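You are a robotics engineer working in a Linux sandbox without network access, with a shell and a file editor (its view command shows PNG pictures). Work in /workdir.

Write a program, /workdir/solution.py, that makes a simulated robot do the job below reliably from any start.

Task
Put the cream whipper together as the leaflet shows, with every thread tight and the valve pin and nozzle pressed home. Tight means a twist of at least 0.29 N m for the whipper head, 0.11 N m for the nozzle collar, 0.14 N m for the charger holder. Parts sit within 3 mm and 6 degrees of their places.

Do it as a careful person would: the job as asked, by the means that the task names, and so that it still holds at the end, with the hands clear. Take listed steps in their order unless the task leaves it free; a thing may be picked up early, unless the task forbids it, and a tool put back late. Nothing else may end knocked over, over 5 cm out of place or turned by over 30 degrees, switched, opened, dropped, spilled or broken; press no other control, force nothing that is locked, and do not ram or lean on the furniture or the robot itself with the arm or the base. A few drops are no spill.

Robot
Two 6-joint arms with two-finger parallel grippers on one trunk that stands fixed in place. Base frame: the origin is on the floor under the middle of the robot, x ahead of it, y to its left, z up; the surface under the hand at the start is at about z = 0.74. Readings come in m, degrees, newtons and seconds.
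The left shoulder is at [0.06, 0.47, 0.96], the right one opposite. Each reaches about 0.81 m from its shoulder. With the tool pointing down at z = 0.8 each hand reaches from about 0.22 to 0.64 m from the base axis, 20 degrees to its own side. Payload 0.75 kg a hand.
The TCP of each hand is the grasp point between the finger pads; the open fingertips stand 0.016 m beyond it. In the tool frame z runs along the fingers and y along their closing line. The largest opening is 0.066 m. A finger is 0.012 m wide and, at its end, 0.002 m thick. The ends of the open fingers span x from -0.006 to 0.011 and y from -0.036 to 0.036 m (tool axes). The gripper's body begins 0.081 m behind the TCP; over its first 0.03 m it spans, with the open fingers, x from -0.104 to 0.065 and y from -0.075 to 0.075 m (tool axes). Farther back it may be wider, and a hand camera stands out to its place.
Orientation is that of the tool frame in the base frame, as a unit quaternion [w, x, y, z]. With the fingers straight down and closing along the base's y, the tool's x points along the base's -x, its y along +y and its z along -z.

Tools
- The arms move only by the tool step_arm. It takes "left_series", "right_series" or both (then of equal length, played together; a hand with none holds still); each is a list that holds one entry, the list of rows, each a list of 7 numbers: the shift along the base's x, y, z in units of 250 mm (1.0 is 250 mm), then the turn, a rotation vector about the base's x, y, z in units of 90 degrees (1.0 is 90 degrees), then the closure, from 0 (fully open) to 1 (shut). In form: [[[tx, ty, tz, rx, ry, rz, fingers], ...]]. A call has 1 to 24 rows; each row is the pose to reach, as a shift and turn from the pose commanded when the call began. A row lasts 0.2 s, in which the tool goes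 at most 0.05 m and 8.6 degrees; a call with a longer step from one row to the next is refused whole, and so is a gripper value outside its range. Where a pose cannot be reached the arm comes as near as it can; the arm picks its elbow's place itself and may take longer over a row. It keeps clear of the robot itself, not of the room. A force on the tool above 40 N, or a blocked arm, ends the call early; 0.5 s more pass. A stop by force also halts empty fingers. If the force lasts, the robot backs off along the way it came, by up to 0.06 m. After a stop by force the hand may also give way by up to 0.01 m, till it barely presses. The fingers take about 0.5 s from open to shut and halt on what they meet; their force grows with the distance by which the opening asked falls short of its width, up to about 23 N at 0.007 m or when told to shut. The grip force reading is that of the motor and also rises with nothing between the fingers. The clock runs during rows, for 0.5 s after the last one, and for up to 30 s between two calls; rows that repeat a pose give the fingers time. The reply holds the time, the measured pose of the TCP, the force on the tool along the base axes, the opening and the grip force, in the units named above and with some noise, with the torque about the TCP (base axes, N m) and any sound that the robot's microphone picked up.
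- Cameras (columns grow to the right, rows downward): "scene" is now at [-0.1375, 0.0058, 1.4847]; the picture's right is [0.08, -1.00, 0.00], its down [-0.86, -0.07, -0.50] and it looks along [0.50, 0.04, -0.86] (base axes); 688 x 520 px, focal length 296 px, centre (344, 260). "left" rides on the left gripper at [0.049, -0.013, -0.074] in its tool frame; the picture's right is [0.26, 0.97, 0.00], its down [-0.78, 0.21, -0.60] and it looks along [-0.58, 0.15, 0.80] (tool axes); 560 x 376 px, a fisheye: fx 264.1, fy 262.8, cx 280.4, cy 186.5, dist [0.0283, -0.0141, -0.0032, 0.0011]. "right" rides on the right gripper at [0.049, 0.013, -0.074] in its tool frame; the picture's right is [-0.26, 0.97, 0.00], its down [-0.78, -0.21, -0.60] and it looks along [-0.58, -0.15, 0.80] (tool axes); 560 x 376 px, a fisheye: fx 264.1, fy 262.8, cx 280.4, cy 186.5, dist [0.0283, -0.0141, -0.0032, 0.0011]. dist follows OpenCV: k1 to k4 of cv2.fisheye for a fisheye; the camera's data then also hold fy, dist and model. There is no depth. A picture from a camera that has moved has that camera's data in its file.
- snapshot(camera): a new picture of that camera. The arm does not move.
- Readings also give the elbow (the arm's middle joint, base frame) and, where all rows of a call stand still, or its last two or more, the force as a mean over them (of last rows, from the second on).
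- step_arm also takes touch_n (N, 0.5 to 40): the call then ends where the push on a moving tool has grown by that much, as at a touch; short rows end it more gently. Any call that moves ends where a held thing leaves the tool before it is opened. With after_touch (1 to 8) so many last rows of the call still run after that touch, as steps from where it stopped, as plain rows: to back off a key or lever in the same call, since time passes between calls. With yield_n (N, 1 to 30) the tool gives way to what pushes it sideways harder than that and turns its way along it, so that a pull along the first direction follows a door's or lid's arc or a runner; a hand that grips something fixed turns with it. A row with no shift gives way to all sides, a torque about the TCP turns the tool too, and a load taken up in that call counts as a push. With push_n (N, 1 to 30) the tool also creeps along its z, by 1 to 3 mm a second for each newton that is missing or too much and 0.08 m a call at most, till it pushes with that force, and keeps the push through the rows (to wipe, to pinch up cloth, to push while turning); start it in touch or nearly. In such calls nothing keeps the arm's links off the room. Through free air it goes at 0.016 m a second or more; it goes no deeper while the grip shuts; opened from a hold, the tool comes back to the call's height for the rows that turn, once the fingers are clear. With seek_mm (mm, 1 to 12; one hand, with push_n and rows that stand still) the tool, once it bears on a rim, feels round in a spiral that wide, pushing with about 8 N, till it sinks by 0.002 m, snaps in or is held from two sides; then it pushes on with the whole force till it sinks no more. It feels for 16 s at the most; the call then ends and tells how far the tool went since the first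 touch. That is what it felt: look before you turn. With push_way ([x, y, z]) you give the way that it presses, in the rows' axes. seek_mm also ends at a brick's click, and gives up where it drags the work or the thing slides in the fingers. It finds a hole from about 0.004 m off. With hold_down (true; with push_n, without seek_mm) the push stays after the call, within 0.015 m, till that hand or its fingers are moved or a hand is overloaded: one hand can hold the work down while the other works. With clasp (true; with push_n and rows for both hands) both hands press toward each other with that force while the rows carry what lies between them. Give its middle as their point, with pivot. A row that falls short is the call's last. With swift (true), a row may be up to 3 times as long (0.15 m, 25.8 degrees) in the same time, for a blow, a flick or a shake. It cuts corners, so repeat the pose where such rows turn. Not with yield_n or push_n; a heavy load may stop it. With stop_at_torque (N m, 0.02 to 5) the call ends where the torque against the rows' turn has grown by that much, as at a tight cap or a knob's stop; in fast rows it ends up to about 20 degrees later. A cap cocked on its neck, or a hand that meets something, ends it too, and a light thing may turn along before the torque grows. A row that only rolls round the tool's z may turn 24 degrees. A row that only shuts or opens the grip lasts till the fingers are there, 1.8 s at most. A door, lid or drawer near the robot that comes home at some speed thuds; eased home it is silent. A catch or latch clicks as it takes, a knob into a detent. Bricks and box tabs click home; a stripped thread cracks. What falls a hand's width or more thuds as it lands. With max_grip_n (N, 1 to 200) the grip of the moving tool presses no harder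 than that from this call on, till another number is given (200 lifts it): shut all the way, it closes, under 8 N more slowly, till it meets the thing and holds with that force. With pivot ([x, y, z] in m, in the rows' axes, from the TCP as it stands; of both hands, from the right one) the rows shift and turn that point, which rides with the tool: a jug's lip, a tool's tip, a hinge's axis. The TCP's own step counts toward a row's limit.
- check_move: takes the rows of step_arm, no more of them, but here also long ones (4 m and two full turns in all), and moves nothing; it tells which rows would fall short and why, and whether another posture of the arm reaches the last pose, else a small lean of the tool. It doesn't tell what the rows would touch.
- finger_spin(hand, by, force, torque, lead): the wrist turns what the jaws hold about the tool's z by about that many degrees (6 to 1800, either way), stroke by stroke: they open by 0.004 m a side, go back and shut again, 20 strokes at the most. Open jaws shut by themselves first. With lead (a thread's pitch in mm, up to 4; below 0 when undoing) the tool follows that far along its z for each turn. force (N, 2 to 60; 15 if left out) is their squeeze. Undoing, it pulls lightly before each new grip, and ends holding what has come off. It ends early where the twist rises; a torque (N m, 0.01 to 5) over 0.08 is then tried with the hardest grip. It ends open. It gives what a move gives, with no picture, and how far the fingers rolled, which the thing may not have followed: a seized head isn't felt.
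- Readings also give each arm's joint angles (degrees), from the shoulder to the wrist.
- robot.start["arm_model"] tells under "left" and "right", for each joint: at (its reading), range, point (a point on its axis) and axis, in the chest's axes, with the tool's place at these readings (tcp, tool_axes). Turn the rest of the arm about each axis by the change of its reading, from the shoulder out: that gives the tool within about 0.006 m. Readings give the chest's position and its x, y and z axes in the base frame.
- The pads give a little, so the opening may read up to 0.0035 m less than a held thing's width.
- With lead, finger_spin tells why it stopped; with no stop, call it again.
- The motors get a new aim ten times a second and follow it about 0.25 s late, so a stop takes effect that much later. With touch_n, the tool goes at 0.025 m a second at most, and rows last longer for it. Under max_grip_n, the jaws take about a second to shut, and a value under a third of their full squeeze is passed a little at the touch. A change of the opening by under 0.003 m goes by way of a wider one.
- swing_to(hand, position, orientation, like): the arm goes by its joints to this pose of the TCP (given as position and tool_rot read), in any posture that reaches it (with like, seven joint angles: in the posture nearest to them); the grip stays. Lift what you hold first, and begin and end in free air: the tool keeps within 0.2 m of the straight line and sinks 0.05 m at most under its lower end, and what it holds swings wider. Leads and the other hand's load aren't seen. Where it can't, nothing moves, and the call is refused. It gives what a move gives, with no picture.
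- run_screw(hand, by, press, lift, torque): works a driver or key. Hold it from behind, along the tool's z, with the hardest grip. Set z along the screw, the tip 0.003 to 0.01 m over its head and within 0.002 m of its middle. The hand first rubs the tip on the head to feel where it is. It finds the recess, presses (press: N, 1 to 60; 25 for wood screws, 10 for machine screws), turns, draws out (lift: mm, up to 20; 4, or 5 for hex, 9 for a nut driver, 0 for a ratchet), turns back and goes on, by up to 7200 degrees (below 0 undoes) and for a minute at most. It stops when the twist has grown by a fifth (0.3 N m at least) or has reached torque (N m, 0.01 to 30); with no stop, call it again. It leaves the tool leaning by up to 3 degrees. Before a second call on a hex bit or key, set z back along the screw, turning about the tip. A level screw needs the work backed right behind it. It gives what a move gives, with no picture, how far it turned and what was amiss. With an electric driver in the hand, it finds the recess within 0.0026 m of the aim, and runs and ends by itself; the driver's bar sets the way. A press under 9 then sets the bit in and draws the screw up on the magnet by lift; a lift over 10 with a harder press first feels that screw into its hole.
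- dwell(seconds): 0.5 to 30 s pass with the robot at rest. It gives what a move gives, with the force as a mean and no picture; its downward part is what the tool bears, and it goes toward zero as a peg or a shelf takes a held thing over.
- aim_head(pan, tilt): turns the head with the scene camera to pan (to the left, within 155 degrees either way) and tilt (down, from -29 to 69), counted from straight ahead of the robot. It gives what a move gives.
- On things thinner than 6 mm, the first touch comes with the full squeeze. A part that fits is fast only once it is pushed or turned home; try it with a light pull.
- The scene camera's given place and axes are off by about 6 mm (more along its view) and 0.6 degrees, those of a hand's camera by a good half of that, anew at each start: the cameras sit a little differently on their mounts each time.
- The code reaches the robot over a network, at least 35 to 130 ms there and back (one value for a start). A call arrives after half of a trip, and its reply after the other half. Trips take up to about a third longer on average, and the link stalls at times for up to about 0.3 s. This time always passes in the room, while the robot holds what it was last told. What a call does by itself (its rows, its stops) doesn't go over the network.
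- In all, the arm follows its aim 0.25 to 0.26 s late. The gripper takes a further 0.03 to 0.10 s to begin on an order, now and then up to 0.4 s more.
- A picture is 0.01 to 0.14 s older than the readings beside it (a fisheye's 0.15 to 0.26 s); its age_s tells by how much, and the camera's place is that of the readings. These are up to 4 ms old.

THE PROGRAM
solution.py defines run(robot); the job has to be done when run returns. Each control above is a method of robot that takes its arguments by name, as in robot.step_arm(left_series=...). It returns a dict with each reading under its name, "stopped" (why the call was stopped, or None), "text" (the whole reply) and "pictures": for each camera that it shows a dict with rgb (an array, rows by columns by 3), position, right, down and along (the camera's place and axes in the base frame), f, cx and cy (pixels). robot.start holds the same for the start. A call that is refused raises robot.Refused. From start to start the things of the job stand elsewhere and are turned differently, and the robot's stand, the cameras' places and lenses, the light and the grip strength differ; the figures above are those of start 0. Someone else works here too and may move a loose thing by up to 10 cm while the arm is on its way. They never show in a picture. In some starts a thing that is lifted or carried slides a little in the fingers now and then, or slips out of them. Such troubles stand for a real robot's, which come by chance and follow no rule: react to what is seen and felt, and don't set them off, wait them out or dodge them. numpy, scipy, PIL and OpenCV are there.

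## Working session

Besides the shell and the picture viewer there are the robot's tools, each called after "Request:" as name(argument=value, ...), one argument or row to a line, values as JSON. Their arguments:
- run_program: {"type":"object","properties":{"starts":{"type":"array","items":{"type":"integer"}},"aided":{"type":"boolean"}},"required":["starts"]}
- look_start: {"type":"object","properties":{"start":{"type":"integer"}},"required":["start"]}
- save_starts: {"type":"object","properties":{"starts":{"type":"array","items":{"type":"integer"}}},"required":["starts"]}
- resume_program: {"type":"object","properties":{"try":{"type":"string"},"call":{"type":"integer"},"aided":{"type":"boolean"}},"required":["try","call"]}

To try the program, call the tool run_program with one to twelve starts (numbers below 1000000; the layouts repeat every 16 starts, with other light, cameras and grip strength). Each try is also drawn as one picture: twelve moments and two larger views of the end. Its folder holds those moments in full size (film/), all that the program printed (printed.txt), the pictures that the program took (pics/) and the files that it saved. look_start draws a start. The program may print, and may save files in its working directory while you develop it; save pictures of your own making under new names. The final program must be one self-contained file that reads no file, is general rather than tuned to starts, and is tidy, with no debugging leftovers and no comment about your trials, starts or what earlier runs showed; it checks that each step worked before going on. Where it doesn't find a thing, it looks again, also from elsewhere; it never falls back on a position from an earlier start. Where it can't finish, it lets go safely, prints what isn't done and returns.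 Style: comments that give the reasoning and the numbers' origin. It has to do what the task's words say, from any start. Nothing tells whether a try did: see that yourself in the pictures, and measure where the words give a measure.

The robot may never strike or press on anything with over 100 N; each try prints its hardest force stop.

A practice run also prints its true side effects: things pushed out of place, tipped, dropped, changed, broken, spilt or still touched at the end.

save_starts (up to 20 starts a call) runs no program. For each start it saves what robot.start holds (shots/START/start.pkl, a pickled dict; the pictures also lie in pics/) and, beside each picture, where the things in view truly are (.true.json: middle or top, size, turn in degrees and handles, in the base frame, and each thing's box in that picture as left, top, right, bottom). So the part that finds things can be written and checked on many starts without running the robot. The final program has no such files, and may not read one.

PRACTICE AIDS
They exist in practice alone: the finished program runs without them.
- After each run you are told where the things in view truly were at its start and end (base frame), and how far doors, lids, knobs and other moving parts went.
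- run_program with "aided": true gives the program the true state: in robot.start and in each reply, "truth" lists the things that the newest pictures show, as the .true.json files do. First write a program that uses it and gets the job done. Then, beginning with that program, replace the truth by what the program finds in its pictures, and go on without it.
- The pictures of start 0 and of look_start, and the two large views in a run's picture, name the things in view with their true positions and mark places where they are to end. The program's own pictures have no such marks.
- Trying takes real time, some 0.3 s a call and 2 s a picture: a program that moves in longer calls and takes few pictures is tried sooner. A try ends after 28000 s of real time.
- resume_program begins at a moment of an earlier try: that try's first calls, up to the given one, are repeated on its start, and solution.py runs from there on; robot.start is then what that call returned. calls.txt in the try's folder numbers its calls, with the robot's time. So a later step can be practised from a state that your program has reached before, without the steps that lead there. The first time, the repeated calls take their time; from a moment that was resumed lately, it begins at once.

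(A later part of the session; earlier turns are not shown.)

```bash
cd /workdir/dev; cat src/50_arm* src/40_drive*
```

```text
# ---------------------------------------------------------------------------------------------
# Moving an arm in true coordinates, clear of everything that is known.
# ---------------------------------------------------------------------------------------------

# Within the box that the task gives, the gripper's body is a cross: the fingers' rail, a bracket
# and the camera, with the wrist behind them. These spans (mm), and the top front edge (x, z) of
# the deck that both arms stand on, are as check_move tells them.
BODY = [((-27, 27), (-75, 75), (-112, -66)), ((-90, -27), (-24, 24), (-140, -83)),
        ((-108, -90), (-24, 24), (-130, -99)), ((27, 65), (-32, 32), (-105, -64)),
        ((-45, 30), (-38, 38), (-170, -112))]
DECK = np.array([0.193, 0.837])
SKIN = np.vstack([sheet(x, y, (z, z), step) for x, y, ends in BODY
                  for z, step in zip(np.linspace(*ends, 3), (30, 30, 16))]) * MM
# One finger; its second number counts outward from the pad.
FINGER = np.vstack([sheet(x, y, (z, z), 12) for x, y, z in (
    ((-2.5, 8), (0, 2.5), 16.5), ((-5, 10), (0, 6), 8), ((-8, 11), (0, 9), 0),
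    ((-12, 13), (0, 14), -11), ((-17, 20), (0, 22), -25), ((-23, 27), (0, 30), -42),
    ((-32, 27), (0, 40), -62))]) * MM
# The forearm's radius, from the elbow to the wrist.
FOREARM = np.array([50] * 10 + [47, 41, 35]) * MM


class Room:
    """A snapshot of the obstacles, for quick distance checks."""

    def __init__(self, world, hand, gone=(), gripped=None):
        # Of a thing that is to be gripped, and what sits on it, only what sticks out is in the way.
        blocks = [(world.pose(name) @ T, half, rounding) for name in world.things()
                  if name not in gone and not world.rides_on(name, hand)
                  for T, half, rounding in (SHAPES[name].bulges
                                            if gripped in (name, world.parent[name])
                                            else SHAPES[name].blocks)]
        other = world.pose(HANDS[hand == "left"])
        blocks += [(other @ T, half, rounding) for T, half, rounding in (
            block(*spans) for spans in BODY + [((-30, 27), (-70, 70), (-66, 17)),
                                               ((-45, 45), (-45, 45), (-240, -170))])]
        blocks += [(pose(drive.chain.shoulder), np.array([0, 0, 0.05]), 0.08)
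                   for drive in world.link.drives.values()]
        self.into = np.float32([inverse(T)[:3] for T, _, _ in blocks]).transpose(1, 0, 2).copy()
        self.half = np.float32([half for _, half, _ in blocks]).T[..., None]
        self.rounding = np.float32([rounding for _, _, rounding in blocks])[:, None]
        self.floor = world.pose("table")[2, 3] + max(TRAY_FLOOR, world.unseen)

    def distances(self, points):
        inside = self.into @ np.float32(np.c_[points, np.ones(len(points))].T)
        x, y, z = np.maximum(abs(inside) - self.half, 0) ** 2
        return np.sqrt((np.maximum(np.sqrt(x + y) - self.rounding, 0) ** 2 + z).min(0))


class Arm:
    def __init__(self, world, hand):
        self.world, self.hand = world, hand
        self.drive = world.link.drives[hand]
        self.chain = self.drive.chain

    def pose(self):
        return self.world.pose(self.hand)

    def errors(self):
        return (self.world.x[self.world.slot[self.hand + kind]] for kind in (" joints", " flex"))

    def joints(self, T, room=3 * DEG, bend=0):
        """The readings at which the tool truly has this pose, or None if out of reach.

        The wrist must stay 12 degrees from straight, bent as now unless `bend` says which way.
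        """
        offsets, flex = self.errors()
        q = self.chain.solve(twisted(T, -flex))
        if q is None:
            return None
        q = wrap(q - offsets)
        bent = q[4] * np.sign(bend or self.drive.q[4]) - 12 * DEG
        return q if min(bent, self.chain.room(q)) > room else None

    def hand_points(self, opening):
        finger = FINGER + [0, opening / 2, 0]
        return np.vstack([finger, finger * [1, -1, 1], SKIN])

    def clearance(self, room, opening=None):
        """A function for the least gap between the arm, with its load, and anything else.

        With `opening` it is for work close in: the load and the fingers' height don't count.
        """
        world, offsets = self.world, next(self.errors())
        points = [self.hand_points(opening or self.drive.width)] + [
            carry(inverse(self.pose()) @ world.pose(name), SHAPES[name].hull)
            for name in world.things() if world.rides_on(name, self.hand) and not opening]
        points = np.vstack(points)
        low = np.r_[FOREARM > 0, points[:, 2] < (-0.02 if opening else 1)]
        radius = np.r_[FOREARM, np.zeros(len(points))]

        def placed(q):
            _, joints, T = self.chain.frames(q)
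            return np.vstack([np.linspace(joints[2], joints[3], len(FOREARM)), carry(T, points)])

        def gap(q):
            # The robot guards its deck by its readings, so both they and the truth must clear it.
            true = placed(q + offsets)
            beyond = np.array([true, placed(q)])[..., ::2] - DECK
            deck = np.linalg.norm(np.maximum(beyond, 0), axis=2)
            return min((np.minimum(room.distances(true), deck) - radius).min(),
                       (true[:, 2] - radius)[low].min() - room.floor)
        return gap

    def travel(self, goal, margin=0.03, low=False):
        """Goes to these joint readings through free air, by way of raised poses if need be.

        With `low` it goes slowly and rather round things than over them, so that a load that
        slips does not fall far.
        """
        if goal is None:
            raise Trouble(f"that is out of the {self.hand} arm's reach")
        gap, start = self.clearance(Room(self.world, self.hand)), self.drive.q
        ends = [(self.chain.forward(q)[:3, 3], gap(q)) for q in (start, goal)]
        random = self.world.random

        def leg(a, b):
            """The joint-straight path, if it keeps the margin; less only near a tighter end."""
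            path = np.linspace(a, b, 3 + int(abs(b - a) @ [0.5, 0.5, 0.4, 0.2, 0.2, 0.12] / 0.012))
            for q in path[random.permutation(len(path))]:
                here = self.chain.forward(q)[:3, 3]
                tight = (least - abs(least) / 5 - MM + 0.15 * np.linalg.norm(here - end)
                         for end, least in ends)
                if gap(q) < min(margin, *tight):
                    return None
            return path

        def raised(q, shift):
            """The hand drawn up, and toward the shoulder as far as reach demands."""
            T = self.chain.forward(q)
            inward = unit((self.chain.shoulder - T[:3, 3]) * [1, 1, 0])
            for pull in np.arange(0, 0.2, 0.02):
                up = self.chain.solve(shifted(T, shift + pull * inward))
                if (up is not None and self.chain.room(np.r_[up[:5], 0]) > 4 * DEG
                        and up[4] * np.sign(q[4]) > 12 * DEG):
                    return np.r_[up[:5], q[5]]
            return q

        heights = (0, 0.025, 0.05, 0.08, 0.12, 0.17, 0.23, 0.3)
        lifts = [np.outer(pair, UP) for pair in sorted(product(heights, heights), key=sum)]
        lifts += list(random.uniform([-0.12, -0.12, 0], [0.12, 0.12, 0.3], (400, 2, 3)))
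        if low:  # these detours come no nearer to the table's edge than the ends do
            x = np.array([end[0] for end, _ in ends])
            detours = random.uniform([-0.1, -0.15, 0], [0.12, 0.15, 0.02], (300, 2, 3))
            detours[..., 0] = np.maximum(detours[..., 0], x.min() - x)
            lifts[1:1] = [np.outer([0.015, 0.015], UP), *sorted(detours, key=np.linalg.norm)]
        for a, b in lifts:
            stops = [start, raised(start, a), raised(goal, b), goal]
            legs = []
            for ends_of_leg in zip(stops, stops[1:]):
                legs.append(leg(*ends_of_leg))
                if legs[-1] is None:
                    break
            else:
                self.check(self.drive.follow(np.vstack(legs), PACE * (0.6 if low else 1)))
                return
        raise Trouble(f"no free way for the {self.hand} arm")

    def check(self, stop):
        self.world.fade()
        if stop:
            raise Trouble(f"the {self.hand} arm was stopped: {stop}")

    def park(self, level=False):
        """Goes up beside the scene camera's view, the fingers down or, with `level`, ahead."""
        side = np.sign(self.chain.shoulder[1])
        down = self.chain.solve(pose([0.22, side * 0.4, 1.09], rot_z(-side * 20 * DEG) @ DOWN))
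        ahead = down * [1, 1, 1, 1, 0, 1] - [0, 0, 0, 0, 25 * DEG, 0]
        here, there = (down if self.drive.q[4] > 0 else ahead), (ahead if level else down)
        if abs(here - self.drive.q).max() > 3 * DEG:
            self.travel(here)
        if here is not there:
            self.drive.swing(there)

    def straight(self, T):
        """The joint path that takes the tool to T along a straight line."""
        here, path = self.pose(), [self.drive.q]
        twist = twist_between(here, T)
        steps = 1 + int(np.linalg.norm(twist[3:]) / 0.005 + np.linalg.norm(twist[:3]) / (3 * DEG))
        for k in range(1, steps + 1):
            q = self.joints(twisted(here, twist * k / steps), 0.0)
            if q is None or abs(q - path[-1]).max() > 20 * DEG:
                raise Trouble(f"the {self.hand} arm cannot go straight there")
            path.append(q)
        return path

    def line(self, T, pace=0.015, **options):
        self.check(self.drive.follow(self.straight(T), pace, **options))

    def miss(self, T):
        """How far the tool is from T; a degree counts as 1 mm."""
        twist = twist_between(self.pose(), T)
        return max(np.linalg.norm(twist[3:]), np.linalg.norm(twist[:3]) / DEG * MM)

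    def settle(self, T, within=0.7 * MM):
        """Goes to T, then takes out what friction and gravity have left over."""
        for _ in range(5):
            if self.miss(T) < within:
                break
            self.line(T)

    def attitudes(self, point, leans, yaws):
        """Tool attitudes with the fingers down, leaning away from the shoulder by `leans`."""
        away = unit((point - self.chain.shoulder) * [1, 1, 0])
        return [(lean, rot_exp(np.cross(away, UP) * lean) @ rot_z(yaw) @ DOWN)
                for lean in leans for yaw in yaws]

    def snapshot(self):
        reply = self.world.link.call("snapshot", camera=self.hand)
        picture = Picture(self.hand, reply["pictures"][self.hand])
        self.world.prepare(picture)
        return picture

    def gaze(self, point, far, yaws=ROUND, ignore=()):
        """Brings the camera to about `far` from the point, with a free line of sight to it."""
        world, room = self.world, Room(self.world, self.hand)
        gap, eye = self.clearance(room), world.local(self.hand + " camera")[:3, 3]
        # The fingers leave the view free from 4 degrees outside the tool's z to 25 inside.
        sight = unit(np.array([-0.21, -4 * eye[1], 1]))
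        options = []
        for lean, R in self.attitudes(point, np.array([0, 15, 30, 45]) * DEG, yaws):
            for more in (1, 1.2, 1.5):
                T = pose(point - R @ (eye + more * far * sight), R)
                q = self.joints(T, 6 * DEG)
                if q is not None:
                    cost = lean + 2 * more + 0.2 * np.linalg.norm(q - self.drive.q)
                    options.append((cost, q, carry(T, eye)))
        others = [(SHAPES[name], inverse(world.pose(name))) for name in world.things()
                  if name not in ignore and not world.rides_on(name, self.hand)]
        around = point + 0.012 * np.array([[1, 0, 0], [-1, 0, 0], [0, 1, 0], [0, -1, 0]])
        for _, q, place in sorted(options, key=first):
            if gap(q) > 0.025 and not any(shape.hides(carry(into, around), carry(into, place)).any()
                                          for shape, into in others):
                return self.travel(q)
        raise Trouble(f"the {self.hand} camera finds no view of {point.round(2)}")


# ---------------------------------------------------------------------------------------------
# Driving the joints.
# ---------------------------------------------------------------------------------------------

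# A joint comes to rest short of its aim: gravity pulls it down by SAG for each N m, and friction
# holds it within a band of SLACK + LOADED for each N m (degrees, measured with steps to and
# fro). At the fingers that makes up to 15 mm, so every row's aim leads by as much.
SAG = np.array([0.16, 0.18, 0.15, 0.35, 0.35, 0.35]) * DEG
SLACK = np.array([0.16, 0.15, 0.1, 0.1, 0.1, 0.06]) * DEG
LOADED = np.array([0, 0.1, 0.07, 0, 0, 0]) * DEG
OPEN = 0.066
PACE = 0.034  # m a row in free air


class Drive:
    """Moves one arm along paths of joint angles, as the motors read them."""

    def __init__(self, link, hand):
        self.link, self.hand = link, hand
        start = link.robot.start
        self.chain = Chain(start["arm_model"][hand], np.array(start["chest position"]))
        self.closure, self.friction = 0.0, np.ones(6)
        self.doubt = np.tile(np.diag([0, 0.3 ** 2]), (6, 1, 1))  # of each joint's aim and friction
        self.read(start)
        self.rebase()

    def read(self, reply):
        w, x, y, z = reply[self.hand + "_tool_rot"]
        T = pose(reply[self.hand + "_position"], Rotation.from_quat([x, y, z, w]).as_matrix())
        self.q = self.chain.blend(np.delete(reply[self.hand + "_joint angles"], 2) * DEG, T)
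        self.width = reply[self.hand + "_gripper_width"]
        self.force = np.array(reply[self.hand + "_ft_force"])
        self.twist = -T[:3, 2] @ reply[self.hand + "_moment"]  # against a clockwise turn

    def band(self, q):
        """The middle and half width of the aims at which the joints rest at q."""
        torque = self.chain.weight(q)
        return q - SAG * torque, self.friction * (SLACK + LOADED * abs(torque))

    def rebase(self):
        """Rows count from the robot's own aim, which it doesn't tell; this guesses it afresh."""
        self.aim = self.band(self.q)[0]
        self.doubt[:, 0], self.doubt[:, :, 0] = 0, 0
        self.doubt[:, 0, 0] = (0.7 * DEG) ** 2

    def learn(self, over, way, travel):
        """What a move leaves over tells of each joint's aim and friction; 0.12 degree is chance."""
        self.doubt[:, 0, 0] += (0.04 * DEG) ** 2 + (0.006 * travel) ** 2
        self.doubt[:, 1, 1] += 0.02 ** 2
        slope = np.c_[abs(way), -way * self.band(self.q)[1] / self.friction]
        shared = np.einsum("jab,jb->ja", self.doubt, slope)
        gain = shared / ((slope * shared).sum(1, keepdims=True) + (0.12 * DEG) ** 2)
        self.aim = self.aim + gain[:, 0] * over
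        self.friction = np.clip(self.friction + gain[:, 1] * over, 0.3, 2.5)
        self.doubt -= gain[:, :, None] * shared[:, None]

    def play(self, aims, **options):
        """Sends these joint aims as rows. Returns why the robot stopped early, or None."""
        now = self.chain.forward(self.aim)
        twists = [twist_between(now, self.chain.forward(aim)) for aim in aims]
        rows = [np.r_[t[3:] / 0.25, t[:3] / (90 * DEG), self.closure].tolist() for t in twists]
        reply = self.link.call("step_arm", **{self.hand + "_series": [rows]}, **options)
        warnings = [words for words in ("out of reach", "leant on") if words in reply["text"]]
        stop = reply["stopped"] or ", ".join(warnings) or None
        self.aim = aims[-1]
        if stop:
            self.rebase()
        return stop

    def follow(self, path, pace=PACE, free=True, **options):
        """Runs along a dense joint path at `pace` m a row. Returns why it stopped, or None."""
        path = np.array(path)
        poses = [self.chain.forward(q) for q in path]
        steps = np.array([twist_between(a, b) for a, b in zip(poses, poses[1:])])
        # A row may go 50 mm and 8.6 degrees; the rest is kept for the change of lead.
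        cost = np.maximum(np.linalg.norm(steps[:, 3:], axis=1) / pace,
                          np.linalg.norm(steps[:, :3], axis=1) / (6 * DEG)) + 1e-9
        cost = np.r_[0, np.cumsum(cost)]
        marks = np.linspace(0, cost[-1], int(np.ceil(cost[-1])) + 1)
        knots = np.array([np.interp(marks, cost, path[:, j]) for j in range(6)]).T
        aims, resting, way = [], knots[0], np.zeros(6)
        for q in knots[1:]:
            # Joints that have under 0.03 degree to go are left where friction holds them.
            going = abs(q - resting) > 0.03 * DEG
            way, resting = np.where(going, np.sign(q - resting), way), np.where(going, q, resting)
            middle, half = self.band(resting)
            aim = middle + way * half
            last = aims[-1] if aims else self.aim
            step = twist_between(self.chain.forward(last), self.chain.forward(aim))
            if np.linalg.norm(step[3:]) > 0.047 or np.linalg.norm(step[:3]) > 8 * DEG:
                aims.append((last + aim) / 2)
            aims.append(aim)
        aims += aims[-1:] * 2  # time to come to rest before a picture
        for k in range(0, len(aims), 24):
            stop = self.play(aims[k:k + 24], **options)
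            if stop:
                return stop
        if free:
            self.learn(self.q - resting, way, abs(path[-1] - path[0]).max())
        return None

    def swing(self, q):
        """Goes there by the joints: rows cannot pass through a straight wrist."""
        T = self.chain.forward(self.band(q)[0])
        self.link.call("swing_to", hand=self.hand, position=T[:3, 3].tolist(),
                       orientation=np.roll(Rotation.from_matrix(T[:3, :3]).as_quat(), 1).tolist(),
                       like=np.insert(q / DEG, 2, 0).tolist())
        self.rebase()

    def bear(self, push, times=1):
        """Presses straight down with this force.

        A lower aim alone would not do: the elbow gives way, and about half as much again would
        push sideways and tip the bottle. So each joint gets the aim that its torque needs.
        """
        for _ in range(times):
            torques = self.chain.jacobian(self.q)[3:].T @ (self.force - push * UP)
            aim = self.aim + SAG * torques
            stop = self.play([*np.linspace(self.aim, aim, 4)[1:], aim, aim])
            if stop:
                raise Trouble(f"the {self.hand} arm was stopped: {stop}")

    def roll(self, angle, pace, **options):
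        """Turns the fingers alone, clockwise as seen from behind them, by `pace` a row."""
        aim = self.aim + np.r_[np.zeros(5), self.chain.sign * angle]
        rows = int(np.ceil(abs(angle) / pace))
        return self.play(np.linspace(self.aim, aim, 1 + rows)[1:], **options)

    def grip(self, opening, **options):
        self.closure = float(np.clip(1 - opening / OPEN, 0, 1))
        return self.play([self.aim] * 3, **options)


class Link:
    """The one door to the robot: every reply updates both arms' readings."""

    def __init__(self, robot):
        self.robot, self.heard = robot, ""
        self.drives = {hand: Drive(self, hand) for hand in HANDS}

    def call(self, tool, **arguments):
        try:
            reply = getattr(self.robot, tool)(**arguments)
        except self.robot.Refused as why:
            raise Trouble(f"{tool} was refused: {why}") from why
        self.heard += str(reply.get("heard") or "")
        if "left_position" in reply:
            for drive in self.drives.values():
                drive.read(reply)
        return reply
```

```bash
cd /workdir/dev; cat src/20_shapes* src/30_world*
```

```text
# ---------------------------------------------------------------------------------------------
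# Shapes, measured in close pictures of the parts. Sizes are in mm; each part stands on z = 0
# the way up that it has in the leaflet.
# ---------------------------------------------------------------------------------------------

def block(x, y, z, rounding=0, R=np.eye(3)):
    """A box to keep clear of, by its spans in mm; `rounding` widens it all round its z."""
    spans = np.array([x, y, z]) * MM
    return pose(R @ spans.mean(1), R), np.ptp(spans, axis=1) / 2, rounding * MM


class Shape:
    """Turned solids about upright axes, plus straight edges.

    A solid is (x, y, profile). The profile runs from the foot up the outside and down the
    inside, as (radius, height, shows): `shows` has "c" if the circle there makes a good edge in
    a picture, and "s" if the side from there to the next point makes a good silhouette.
    A line is (from, to, facing): it only shows from the side that `facing` points to.
    """

    def __init__(self, colour, solids=(), lines=(), blocks=()):
        self.colour, self.blocks, self.bulges = colour, list(blocks), list(blocks)
        self.circles, self.sides, walls = [], [], [np.zeros((0, 6))]
        for x, y, profile in solids:
            for (r0, z0, shows), (r1, z1, _) in zip(profile, profile[1:] + profile[:1]):
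                wall = np.array([x, y, r0, z0, r1, z1 + 1e-3 * (z0 == z1)]) * MM
                if r0 or r1:
                    walls.append(wall[None])
                if "c" in shows:
                    self.circles.append(wall[:4])
                if "s" in shows:
                    self.sides.append(wall)
                if z1 > z0 and r0:
                    self.blocks.append(block((x, x), (y, y), (z0, z1), max(r0, r1)))
        self.walls = np.vstack(walls)
        self.lines = [(np.array(a) * MM, np.array(b) * MM, np.array(n)) for a, b, n in lines]
        ring = np.arange(16) * np.pi / 8
        self.hull = np.array([(x + r * np.cos(a), y + r * np.sin(a), z)
                              for x, y, r, z in self.walls[:, :4] for a in ring]
                             + [end for line in self.lines for end in line[:2]])
        self.height = self.hull[:, 2].max()
        self.radius = max((r for _, _, r, _ in self.circles), default=0)
        self.middle = UP * self.height / 2
        self.core = Shape(colour, solids[:1]) if len(solids) > 1 else self

    def stays(self, R):
        """Whether R is a way for it to stay.

        A slim part does not stand on a narrow top, and a flat ring is the same either way up.
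        """
        top = np.hypot(*self.hull[self.hull[:, 2] > self.height - MM, :2].T).max()
        return R[2, 2] > -0.5 or 0.2 < top / self.height < 2

    def resting(self, spot, R):
        """The pose, turned by R, in which it rests on the point `spot` with its middle over it."""
        return pose(spot - (R @ self.middle) * [1, 1, 0] - UP * (self.hull @ R[2]).min(), R)

    def outline(self, eye, step):
        """Points on the edges seen from `eye`, about `step` apart, and the edges' directions."""
        points, tangents = [], []

        def straight(a, b):
            n = int(np.clip(np.linalg.norm(b - a) / step, 2, 20))
            points.append(a + np.outer((np.arange(n) + 1) / (n + 1), b - a))
            tangents.append(np.tile(unit(b - a), (n, 1)))

        for x, y, r, z in self.circles:
            a = np.linspace(0, 2 * np.pi, int(np.clip(2 * np.pi * r / step, 8, 40)), endpoint=False)
            points.append(np.c_[x + r * np.cos(a), y + r * np.sin(a), z + 0 * a])
            tangents.append(np.c_[-np.sin(a), np.cos(a), 0 * a])
        for x, y, r0, z0, r1, z1 in self.sides:
            # A cone's silhouettes lie where the line of sight grazes it.
            graze = (r0 + (r1 - r0) * (eye[2] - z0) / (z1 - z0)) / np.hypot(eye[0] - x, eye[1] - y)
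            for turn in (-1, 1) if abs(graze) < 0.95 else ():
                a = np.arctan2(eye[1] - y, eye[0] - x) + turn * np.arccos(graze)
                straight(*(np.array([x + r * np.cos(a), y + r * np.sin(a), z])
                           for r, z in ((r0, z0), (r1, z1))))
        for a, b, facing in self.lines:
            if (eye - a) @ facing >= 0:
                straight(a, b)
        return np.vstack(points), np.vstack(tangents)

    def hides(self, points, eye):
        """Which points lie behind one of the solids' walls, as seen from `eye`."""
        x, y, r0, z0, r1, z1 = self.walls.T
        far = np.linalg.norm(eye - points, axis=1, keepdims=True)
        dx, dy, dz = ((eye - points) / far).T[..., None]
        px, py, pz = points[:, :1] - x, points[:, 1:2] - y, points[:, 2:]
        slope = (r1 - r0) / (z1 - z0)
        r = r0 + slope * (pz - z0)
        a = dx * dx + dy * dy - (slope * dz) ** 2 + 1e-12
        b = px * dx + py * dy - r * slope * dz
        square = b * b - a * (px * px + py * py - r * r)
        hidden = np.zeros(len(points), bool)
        for root in (-1, 1):
            t = (root * np.sqrt(np.maximum(square, 0)) - b) / a
            along = (pz + t * dz - z0) / (z1 - z0)
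            hidden |= ((square > 0) & (t > MM) & (t < far) & (along >= 0) & (along <= 1)).any(1)
        return hidden


def visible_edges(shown, hiding, eye, focal):
    """The edges, some 4 pixels apart, of (shape, pose) pairs that other such pairs don't hide."""
    points, tangents = [], []
    for shape, T in shown:
        own = carry(inverse(T), eye)
        at, along = shape.outline(own, 4 * np.linalg.norm(own - shape.middle) / focal)
        points.append(carry(T, at))
        tangents.append(along @ T[:3, :3].T)
    points, tangents = np.vstack(points), np.vstack(tangents)
    for shape, T in hiding:
        into = inverse(T)
        seen = ~shape.hides(carry(into, points), carry(into, eye))
        points, tangents = points[seen], tangents[seen]
    return points, tangents


def tray_lines():
    """A side's foot bounds the blue where its wall faces the camera, else its top does."""
    lines = []
    for turn, (foot, top, half) in enumerate([(133.9, 135, 83), (94.6, 95, 123)] * 2):
        R = rot_z(turn * np.pi / 2)
        for out, z, way in ((foot, 0, 1), (top, 12.2, -1)):
            lines.append((R @ [out, -half, z], R @ [out, half, z], way * R[:, 0]))
    return lines


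def loop_lines(*corners):
    return [(a, b, (0, 0, 0)) for a, b in zip(corners, corners[1:] + corners[:1])]


def finger_shape(width):
    """Both fingers' outlines in the tool's frame: the far edge, the tip and the back."""
    lines = []
    for side in (-1, 1):
        for a, b, facing in (((-2.9, 0.1, 14), (-24.1, 6.0, -45), -side),
                             ((7, 0, 16.5), (-2, 0, 16.5), -side),
                             ((8.45, 3.45, 13), (14.1, 15.4, -15), 0)):
            a, b = ((x, side * (width / MM / 2 + y), z) for x, y, z in (a, b))
            lines.append((a, b, (0, facing, 0)))
    return Shape(None, lines=lines)


# What one finger covers in its camera's picture, as two convex lumps: blade and knuckle.
# The second number counts outward from the pad.
FINGER_LUMPS = [np.array(lump) * MM for lump in (
    [(-2.5, 0, 16.5), (8, 0, 16.5), (8, 2.5, 16.5), (-2.5, 2.5, 16.5), (-32, 8, -67),
     (16, 4, -25), (16, 20, -25), (-32, 30, -67), (16, 8, -67), (16, 30, -67)],
    [(x, y, z) for x, z in ((14, -24), (22, -28), (26, -36), (26, -46), (14, -67), (0, -40))
     for y in (4 - (z + 24) / 10, 22 - (z + 24) / 2.5)])]


def lever_lines():
    """The head's lever, a wedge. A top edge shows well only with the head's top behind it."""
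    def corner(side, y, z):
        return 7 * side, y, z
    lines = [(corner(-1, y, z), corner(1, y, z), facing) for y, z, facing in (
        (14, 36.4, (0, 1, 0)), (14, 31.3, (0, -1, 0)), (35.6, 39.8, (0, -1, 1)))]
    for side in (-1, 1):
        lines += [(corner(side, 14, 36.4), corner(side, 35.6, 39.8), (-side, 0, 0)),
                  (corner(side, 14, 31.3), corner(side, 25.8, 31.3), (side, 0, 0)),
                  (corner(side, 25.8, 31.3), corner(side, 36.5, 38.8), (side, 0, 0))]
    return lines


TRAY_HALF, TRAY_FLOOR = np.array([135, 95]) * MM, 4 * MM
OUTLET, INLET = -14, 16  # along the head's x; its lever points along its y

SHAPES = {
    "tray": Shape("blue", lines=tray_lines(), blocks=[
        *(block((-133, 133), (y, y), (0, 12), 2) for y in (-93, 93)),
        *(block((x, x), (-93, 93), (0, 12), 2) for x in (-133, 133)),
        # A socket on the side toward the robot, and a peg on the other.
        block((5, 5), (50, 50), (0, 18), 8), block((5, 5), (-50, -50), (0, 18), 5)]),
    "leaflet": Shape(None, lines=loop_lines((-209.7, -95.8, 5), (209.7, -95.8, 5),
                                            (209.7, 54, 265), (-209.7, 54, 265)), blocks=[
        block((-210, 210), (-96, 97), (0, 10)),
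        block((-210, 210), (-86, -30), (-44, 258), 0, rot_exp([-30 * DEG, 0, 0]))]),
    "bottle": Shape(None, [(0, 0, [
        (0, 0, ""), (32.2, 0, "c"), (33, 1, "s"), (33, 124.5, "c"), (30.9, 129.5, "c"),
        (23.5, 129.5, "s"), (23.5, 151.3, "c"), (21.9, 151.3, "c"), (21.9, 100, ""),
        (0, 100, "")])]),
    "gasket": Shape("red", [(0, 0, [
        (25.3, 0, "c"), (29.7, 0, "c"), (29.7, 7.4, "c"), (25.3, 7.4, "c")])]),
    "sieve": Shape(None, [(0, 0, [
        (0, 0, ""), (19.2, 0, "c"), (20, 1, "s"), (20, 23.3, ""), (23.2, 23.3, "cs"),
        (23.3, 31.3, "c"), (17.6, 31.3, "c"), (17.6, 3, ""), (0, 3, "")])]),
    "head": Shape(None, [
        (0, 0, [(0, 0, ""), (30, 0, "cs"), (30, 29.4, "c"), (27.4, 31.3, "c"), (0, 31.3, "")]),
        (OUTLET, 0, [(0, 31.3, ""), (8.1, 31.3, "cs"), (8, 41.2, ""), (7.7, 41.7, "c"),
                     (5.5, 41.7, "c"), (5.5, 31.3, "")]),
        (INLET, 0, [(0, 31.3, ""), (5.9, 31.3, "cs"), (5.9, 43.5, ""), (4.8, 44.4, "c"),
                    (0, 44.4, "")])],
        lever_lines(), [block((-7, 7), (14, 36.5), (31, 40))]),
    "pin": Shape("brass", [(0, 0, [
        (0, 0, ""), (3.6, 0, "c"), (4.6, 1, "s"), (4.6, 9.8, ""), (6, 9.8, "cs"), (6, 21.1, "c"),
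        (5.4, 22, "c"), (0, 22, "")])]),
    "collar": Shape("black", [(0, 0, [
        (0, 0, ""), (12, 0, "cs"), (12, 27.6, "c"), (6, 27.6, "s"), (6, 37.6, ""), (4.7, 38.5, "c"),
        (0, 38.5, "")])]),
    "nozzle": Shape("red", [(0, 0, [
        (0, 0, ""), (9.2, 0, "cs"), (9.2, 12.6, "s"), (6.9, 29.5, "c"), (4.7, 29.5, "c"),
        (4.7, 5, ""), (0, 5, "")])]),
    "holder": Shape(None, [(0, 0, [
        (0, 0, ""), (12.5, 0, "cs"), (12.4, 78, ""), (6.9, 85.8, "c"), (0, 85.8, "")])]),
}
PARTS = ("bottle", "gasket", "sieve", "head", "pin", "collar", "nozzle", "holder")


# ---------------------------------------------------------------------------------------------
# What is where. One Kalman filter holds the things' poses together with the robot's own errors
# (joint offsets, camera mounts), so every picture of a known shape also calibrates the arm.
# ---------------------------------------------------------------------------------------------

def spread(tilt=0.0, yaw=0.0, flat=0.0, z=0.0):
    """A twist's standard deviations from degrees and mm."""
    return np.array([tilt * DEG, tilt * DEG, yaw * DEG, flat * MM, flat * MM, z * MM])


TABLE_Z = 0.74
FITS = 0.55  # a thing is seen when this share of its edges is found
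PRIORS = {
    "joints": np.array([2, 2, 2, 3, 3, 4]) * DEG,  # the task: 2 to 6 degrees at the fingers
    "flex": spread(0.15, 0.15, 1.0, 1.0),  # what joint offsets do not explain; it fades with travel
    "camera": spread(0.3, 0.3, 3, 3),  # the task: half of the scene camera's error
    "scene": spread(0.6, 0.6, 6, 8),
    "table": spread(z=4),
}


class World:
    def __init__(self, link):
        self.link = link
        self.random = np.random.default_rng(0)
        names = [hand + " " + kind for hand in HANDS for kind in ("joints", "flex", "camera")]
        names += ["scene", "table", *SHAPES]
        self.slot = {name: slice(6 * k, 6 * k + 6) for k, name in enumerate(names)}
        self.x = np.zeros(6 * len(names))
        self.cov = np.diag(np.concatenate(
            [PRIORS.get(name.split()[-1], np.zeros(6)) for name in names]) ** 2)
        # Each frame is a twist in x away from `base`, its pose in its parent's frame.
        self.base, self.parent = {"table": pose(UP * TABLE_Z)}, {"table": None}
        self.missed = Counter()  # how many close looks in a row have not found each part
        self.unseen = 0  # while parts are being looked for, the arms stay above this height
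        self.last = {hand: link.drives[hand].q for hand in HANDS}
        for hand in HANDS:
            given = Picture(hand, link.robot.start["pictures"][hand]).pose
            self.base[hand + " camera"] = inverse(self.pose(hand)) @ given
            self.parent[hand + " camera"] = hand

    # -- frames ---------------------------------------------------------------------------------

    def frame(self, name):
        """A frame's pose, and the Jacobian of its twist by the state."""
        J = np.zeros((6, len(self.x)))
        if name is None:
            return np.eye(4), J
        if name in HANDS:
            drive, joints, flex = self.link.drives[name], *(
                self.slot[name + kind] for kind in (" joints", " flex"))
            q = drive.q + self.x[joints]
            J[:, joints], J[:, flex] = drive.chain.jacobian(q), np.eye(6)
            return twisted(drive.chain.forward(q), self.x[flex]), J
        above, J = self.frame(self.parent[name])
        T = above @ self.local(name)
        J[3:] -= skew(T[:3, 3] - above[:3, 3]) @ J[:3]
        J[:, self.slot[name]] += np.kron(np.eye(2), above[:3, :3])
        return T, J

    def pose(self, name):
        return self.frame(name)[0]

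    def local(self, name):
        return twisted(self.base[name], self.x[self.slot[name]])

    def things(self):
        return [name for name in SHAPES if name in self.parent]

    def rides_on(self, name, other):
        return name == other or (self.parent.get(name) and self.rides_on(self.parent[name], other))

    def lowest(self, name):
        """The thing that stands on the table and bears this one."""
        return name if self.parent[name] not in SHAPES else self.lowest(self.parent[name])

    def riders(self, name):
        """The thing itself and all that it bears."""
        return [other for other in self.things() if self.rides_on(other, name)]

    def hull(self, name):
        """Points round a thing and all that it bears, in its own frame."""
        return np.vstack([carry(T, shape.hull) for shape, T in self.group(self.riders(name), name)])

    def ground(self, spots):
        """The height over the table of what a thing would stand on there: the table or the tray."""
        inside = abs(carry(inverse(self.local("tray")), spots)[..., :2]) < TRAY_HALF
        return TRAY_FLOOR * inside.all(-1)

    def put(self, name, parent, local, doubt):
        """Sets a frame anew, forgetting what was known of it."""
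        slot = self.slot[name]
        self.parent[name], self.base[name], self.x[slot] = parent, local, 0
        self.cov[slot], self.cov[:, slot] = 0, 0
        self.loosen(name, doubt)

    def stand(self, name, P, doubt):
        """Enters a thing as resting on the table in about this pose, give or take `doubt` mm."""
        shape, upright = SHAPES[name], P[2, 2] > 0.9
        spot = carry(P, shape.middle) * [1, 1, 0]
        P = shape.resting(spot + UP * self.ground(spot), rot_z(yaw_of(P)) if upright else P[:3, :3])
        self.put(name, "table", P, spread(0, 4, doubt, 0) if upright else spread(5, 8, doubt, 1.5))

    def loosen(self, name, doubt, about=None):
        """Adds doubt; its turns are about the frame's origin, or a point in the parent's frame."""
        root = np.diag(doubt)
        if about is not None:
            root[3:] -= skew(self.local(name)[:3, 3] - about) @ root[:3]
        self.cov[self.slot[name], self.slot[name]] += root @ root.T

    def hand_over(self, name, parent):
        """Lets a thing ride on another frame from now on, where it is."""
        (T, J), (above, K) = self.frame(name), self.frame(parent)
        K[3:] -= skew(T[:3, 3] - above[:3, 3]) @ K[:3]
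        F = np.eye(len(self.x))
        F[self.slot[name]] = np.kron(np.eye(2), above[:3, :3].T) @ (J - K)
        self.cov = F @ self.cov @ F.T
        self.parent[name], self.base[name] = parent, inverse(above) @ T
        self.x[self.slot[name]] = 0

    def fade(self):
        """After travel, the error that an arm had at its last place no longer holds."""
        for hand, drive in self.link.drives.items():
            keep = np.exp(-np.linalg.norm(drive.q - self.last[hand]) / (60 * DEG))
            slot = self.slot[hand + " flex"]
            self.x[slot] *= keep
            self.cov[slot] *= keep
            self.cov[:, slot] *= keep
            self.loosen(hand + " flex", PRIORS["flex"] * np.sqrt(1 - keep ** 2))
            self.last[hand] = drive.q

    # -- matching shapes to pictures --------------------------------------------------------------

    def aim(self, picture):
        """Gives the picture its camera's present pose; returns that pose's Jacobian."""
        picture.pose, J = self.frame("scene" if picture.camera == "scene"
                                     else picture.camera + " camera")
        return J

    def group(self, names, frame):
        """These things as (shape, pose in that frame) pairs."""
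        into = inverse(self.pose(frame))
        return [(SHAPES[name], into @ self.pose(name)) for name in names]

    def outline(self, picture, name):
        """The edges that nothing known hides, of a thing or a hand's fingers, in its own frame."""
        if name in HANDS:
            shape, hiding = finger_shape(self.link.drives[name].width), []
        else:
            shape, hiding = SHAPES[name], self.group(self.things(), name)
        eye = carry(inverse(self.pose(name)), picture.pose[:3, 3])
        return visible_edges([(shape, pose())], hiding, eye, picture.focal[0])

    def project(self, picture, name, points, tangents):
        """Pixels and normals of a thing's points, and the pixels' Jacobian by the state."""
        K = self.aim(picture)
        T, J = self.frame(name)
        points = carry(T, points)
        uv, slope = picture.slopes(points)
        own, camera = (np.dstack([np.cross((points - origin[:3, 3])[:, None], slope), slope])
                       for origin in (T, picture.pose))
        return uv, picture.normals(points, tangents @ T[:3, :3].T), own @ J - camera @ K

    def guess(self, picture, edges, uv, normals, moves):
        """The best-matching state in standard deviations from the mean, by narrowing samples."""
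        _, size, ways = np.linalg.svd(moves.reshape(-1, moves.shape[-1]), full_matrices=False)
        size = size[:6] / np.sqrt(len(uv))
        ways = ways[:6][size > 0.6]
        if not len(ways):
            return np.zeros(moves.shape[-1])
        size, moves = size[:len(ways)], moves @ ways.T
        best, blur = np.zeros((1, len(ways))), 1.5 * size[0]
        while blur > 0.5:
            noise = self.random.normal(size=(1200, len(ways))) * np.minimum(1.5, blur / size)
            tried = np.vstack([best, best[np.arange(1200) % len(best)] + noise])
            at = uv + np.einsum("pck,hk->hpc", moves, tried)
            near = np.exp(-(picture.gaps(edges, at, normals) / max(1.3, blur / 4)) ** 2)
            score = np.where(picture.shows(at, picture.clear), near, 0.3).mean(1)
            best = tried[np.argsort(0.012 * (tried ** 2).sum(1) - score)[:12]]
            blur /= 2.5
        return best[0] @ ways

    def fit(self, picture, name):
        """Matches one thing (or a hand's fingers) and updates the state if it fits.

        Returns the share of its edges that were found, or 0 if too little of it is in view.
        """
        self.aim(picture)
        points, tangents = self.outline(picture, name)
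        uv, normals, J = self.project(picture, name, points, tangents)
        held = self.parent.get(name) == picture.camera  # then the fingers may hide most of it
        if picture.shows(uv, picture.clear).sum() < max(10, 0 if held else 0.3 * len(uv)):
            return 0
        edges, passes = picture.edges, [(picture.light, reach) for reach in (3, 2, 2)]
        if name == "tray":
            # The rim has several edges side by side; only the outer one bounds the blue.
            blue = cv2.GaussianBlur(np.float32(picture.colours["blue"]), (0, 0), 1.2)
            edges, passes[:1] = picture.edge_distances(255 * blue, 100), [(blue, 12), (blue, 4)]
        variance, ways = np.linalg.eigh(self.cov)
        root = ways * np.sqrt(np.maximum(variance, 0))
        start, h = self.x, self.guess(picture, edges, uv, normals, J @ root)
        # A point is good to 0.4 pixel, and the shapes to 0.25 mm.
        far = np.linalg.norm(carry(self.pose(name), points) - picture.pose[:3, 3], axis=1)
        doubt = np.hypot(0.4, 0.25 * MM * picture.focal[0] / far)
        for layer, reach in passes:
            self.x = start + root @ h
            uv, normals, J = self.project(picture, name, points, tangents)
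            shown = picture.shows(uv, picture.clear)
            gap, found = picture.snap(layer, uv, normals, reach)
            A = np.einsum("pc,pck->pk", normals, J) @ root
            wanted = np.where(found, gap, 0) + A @ h
            for _ in range(4):
                weight = (shown & found) / (doubt ** 2 + (wanted - A @ h) ** 2)
                information = np.eye(len(h)) + A.T @ (A * weight[:, None])
                h = np.linalg.solve(information, A.T @ (weight * wanted))
        hits = shown & found & (abs(wanted - A @ h) < 0.3 + doubt)
        colour = SHAPES[name].colour if name in PARTS else None
        if colour in VIVID:
            hits &= picture.at(picture.tints[colour], uv)
        # The small brass pin mirrors its surroundings, which costs it a tenth of its edges.
        share = (hits.sum() / max(shown.sum(), 10) + 0.1 * (colour == "brass")) * (h @ h < 36)
        if share >= FITS:
            self.x, self.cov = start + root @ h, root @ np.linalg.solve(information, root.T)
        else:
            self.x = start
        self.aim(picture)
        return share

    def choose(self, picture, name, options, enter):
        """Matches a thing, entered in each of these (handicap, pose). True if the best one fits."""
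        before, outcomes = (self.x, self.cov, self.base[name]), []
        for handicap, local in options:
            if all(score < 0.92 - handicap for score, _, _ in outcomes):  # few fits are better
                self.x, self.cov = before[0].copy(), before[1].copy()
                enter(local)
                share = self.fit(picture, name)
                after = (self.x, self.cov, self.base[name]) if share >= FITS else before
                outcomes.append((share - handicap, share >= FITS, after))
        _, fits, (self.x, self.cov, self.base[name]) = max(outcomes, key=first)
        return fits

    def prepare(self, picture):
        """Calibrates a hand's camera on its own fingers, then blanks the fingers."""
        self.fade()
        hand = picture.camera
        if hand == "scene":
            if not np.allclose(self.base.get("scene", 0), picture.pose, atol=0.002):
                self.put("scene", None, picture.pose, PRIORS["scene"])
        elif self.link.drives[hand].closure == 0:
            self.fit(picture, hand)
        self.aim(picture)
        if hand != "scene":
            half = self.link.drives[hand].width / 2
            for side in (-1, 1):
                for lump in FINGER_LUMPS:
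                    lump = (lump + [0, half, 0]) * [1, side, 1]
                    picture.cover(picture.clear, carry(self.pose(hand), lump), 3)
```

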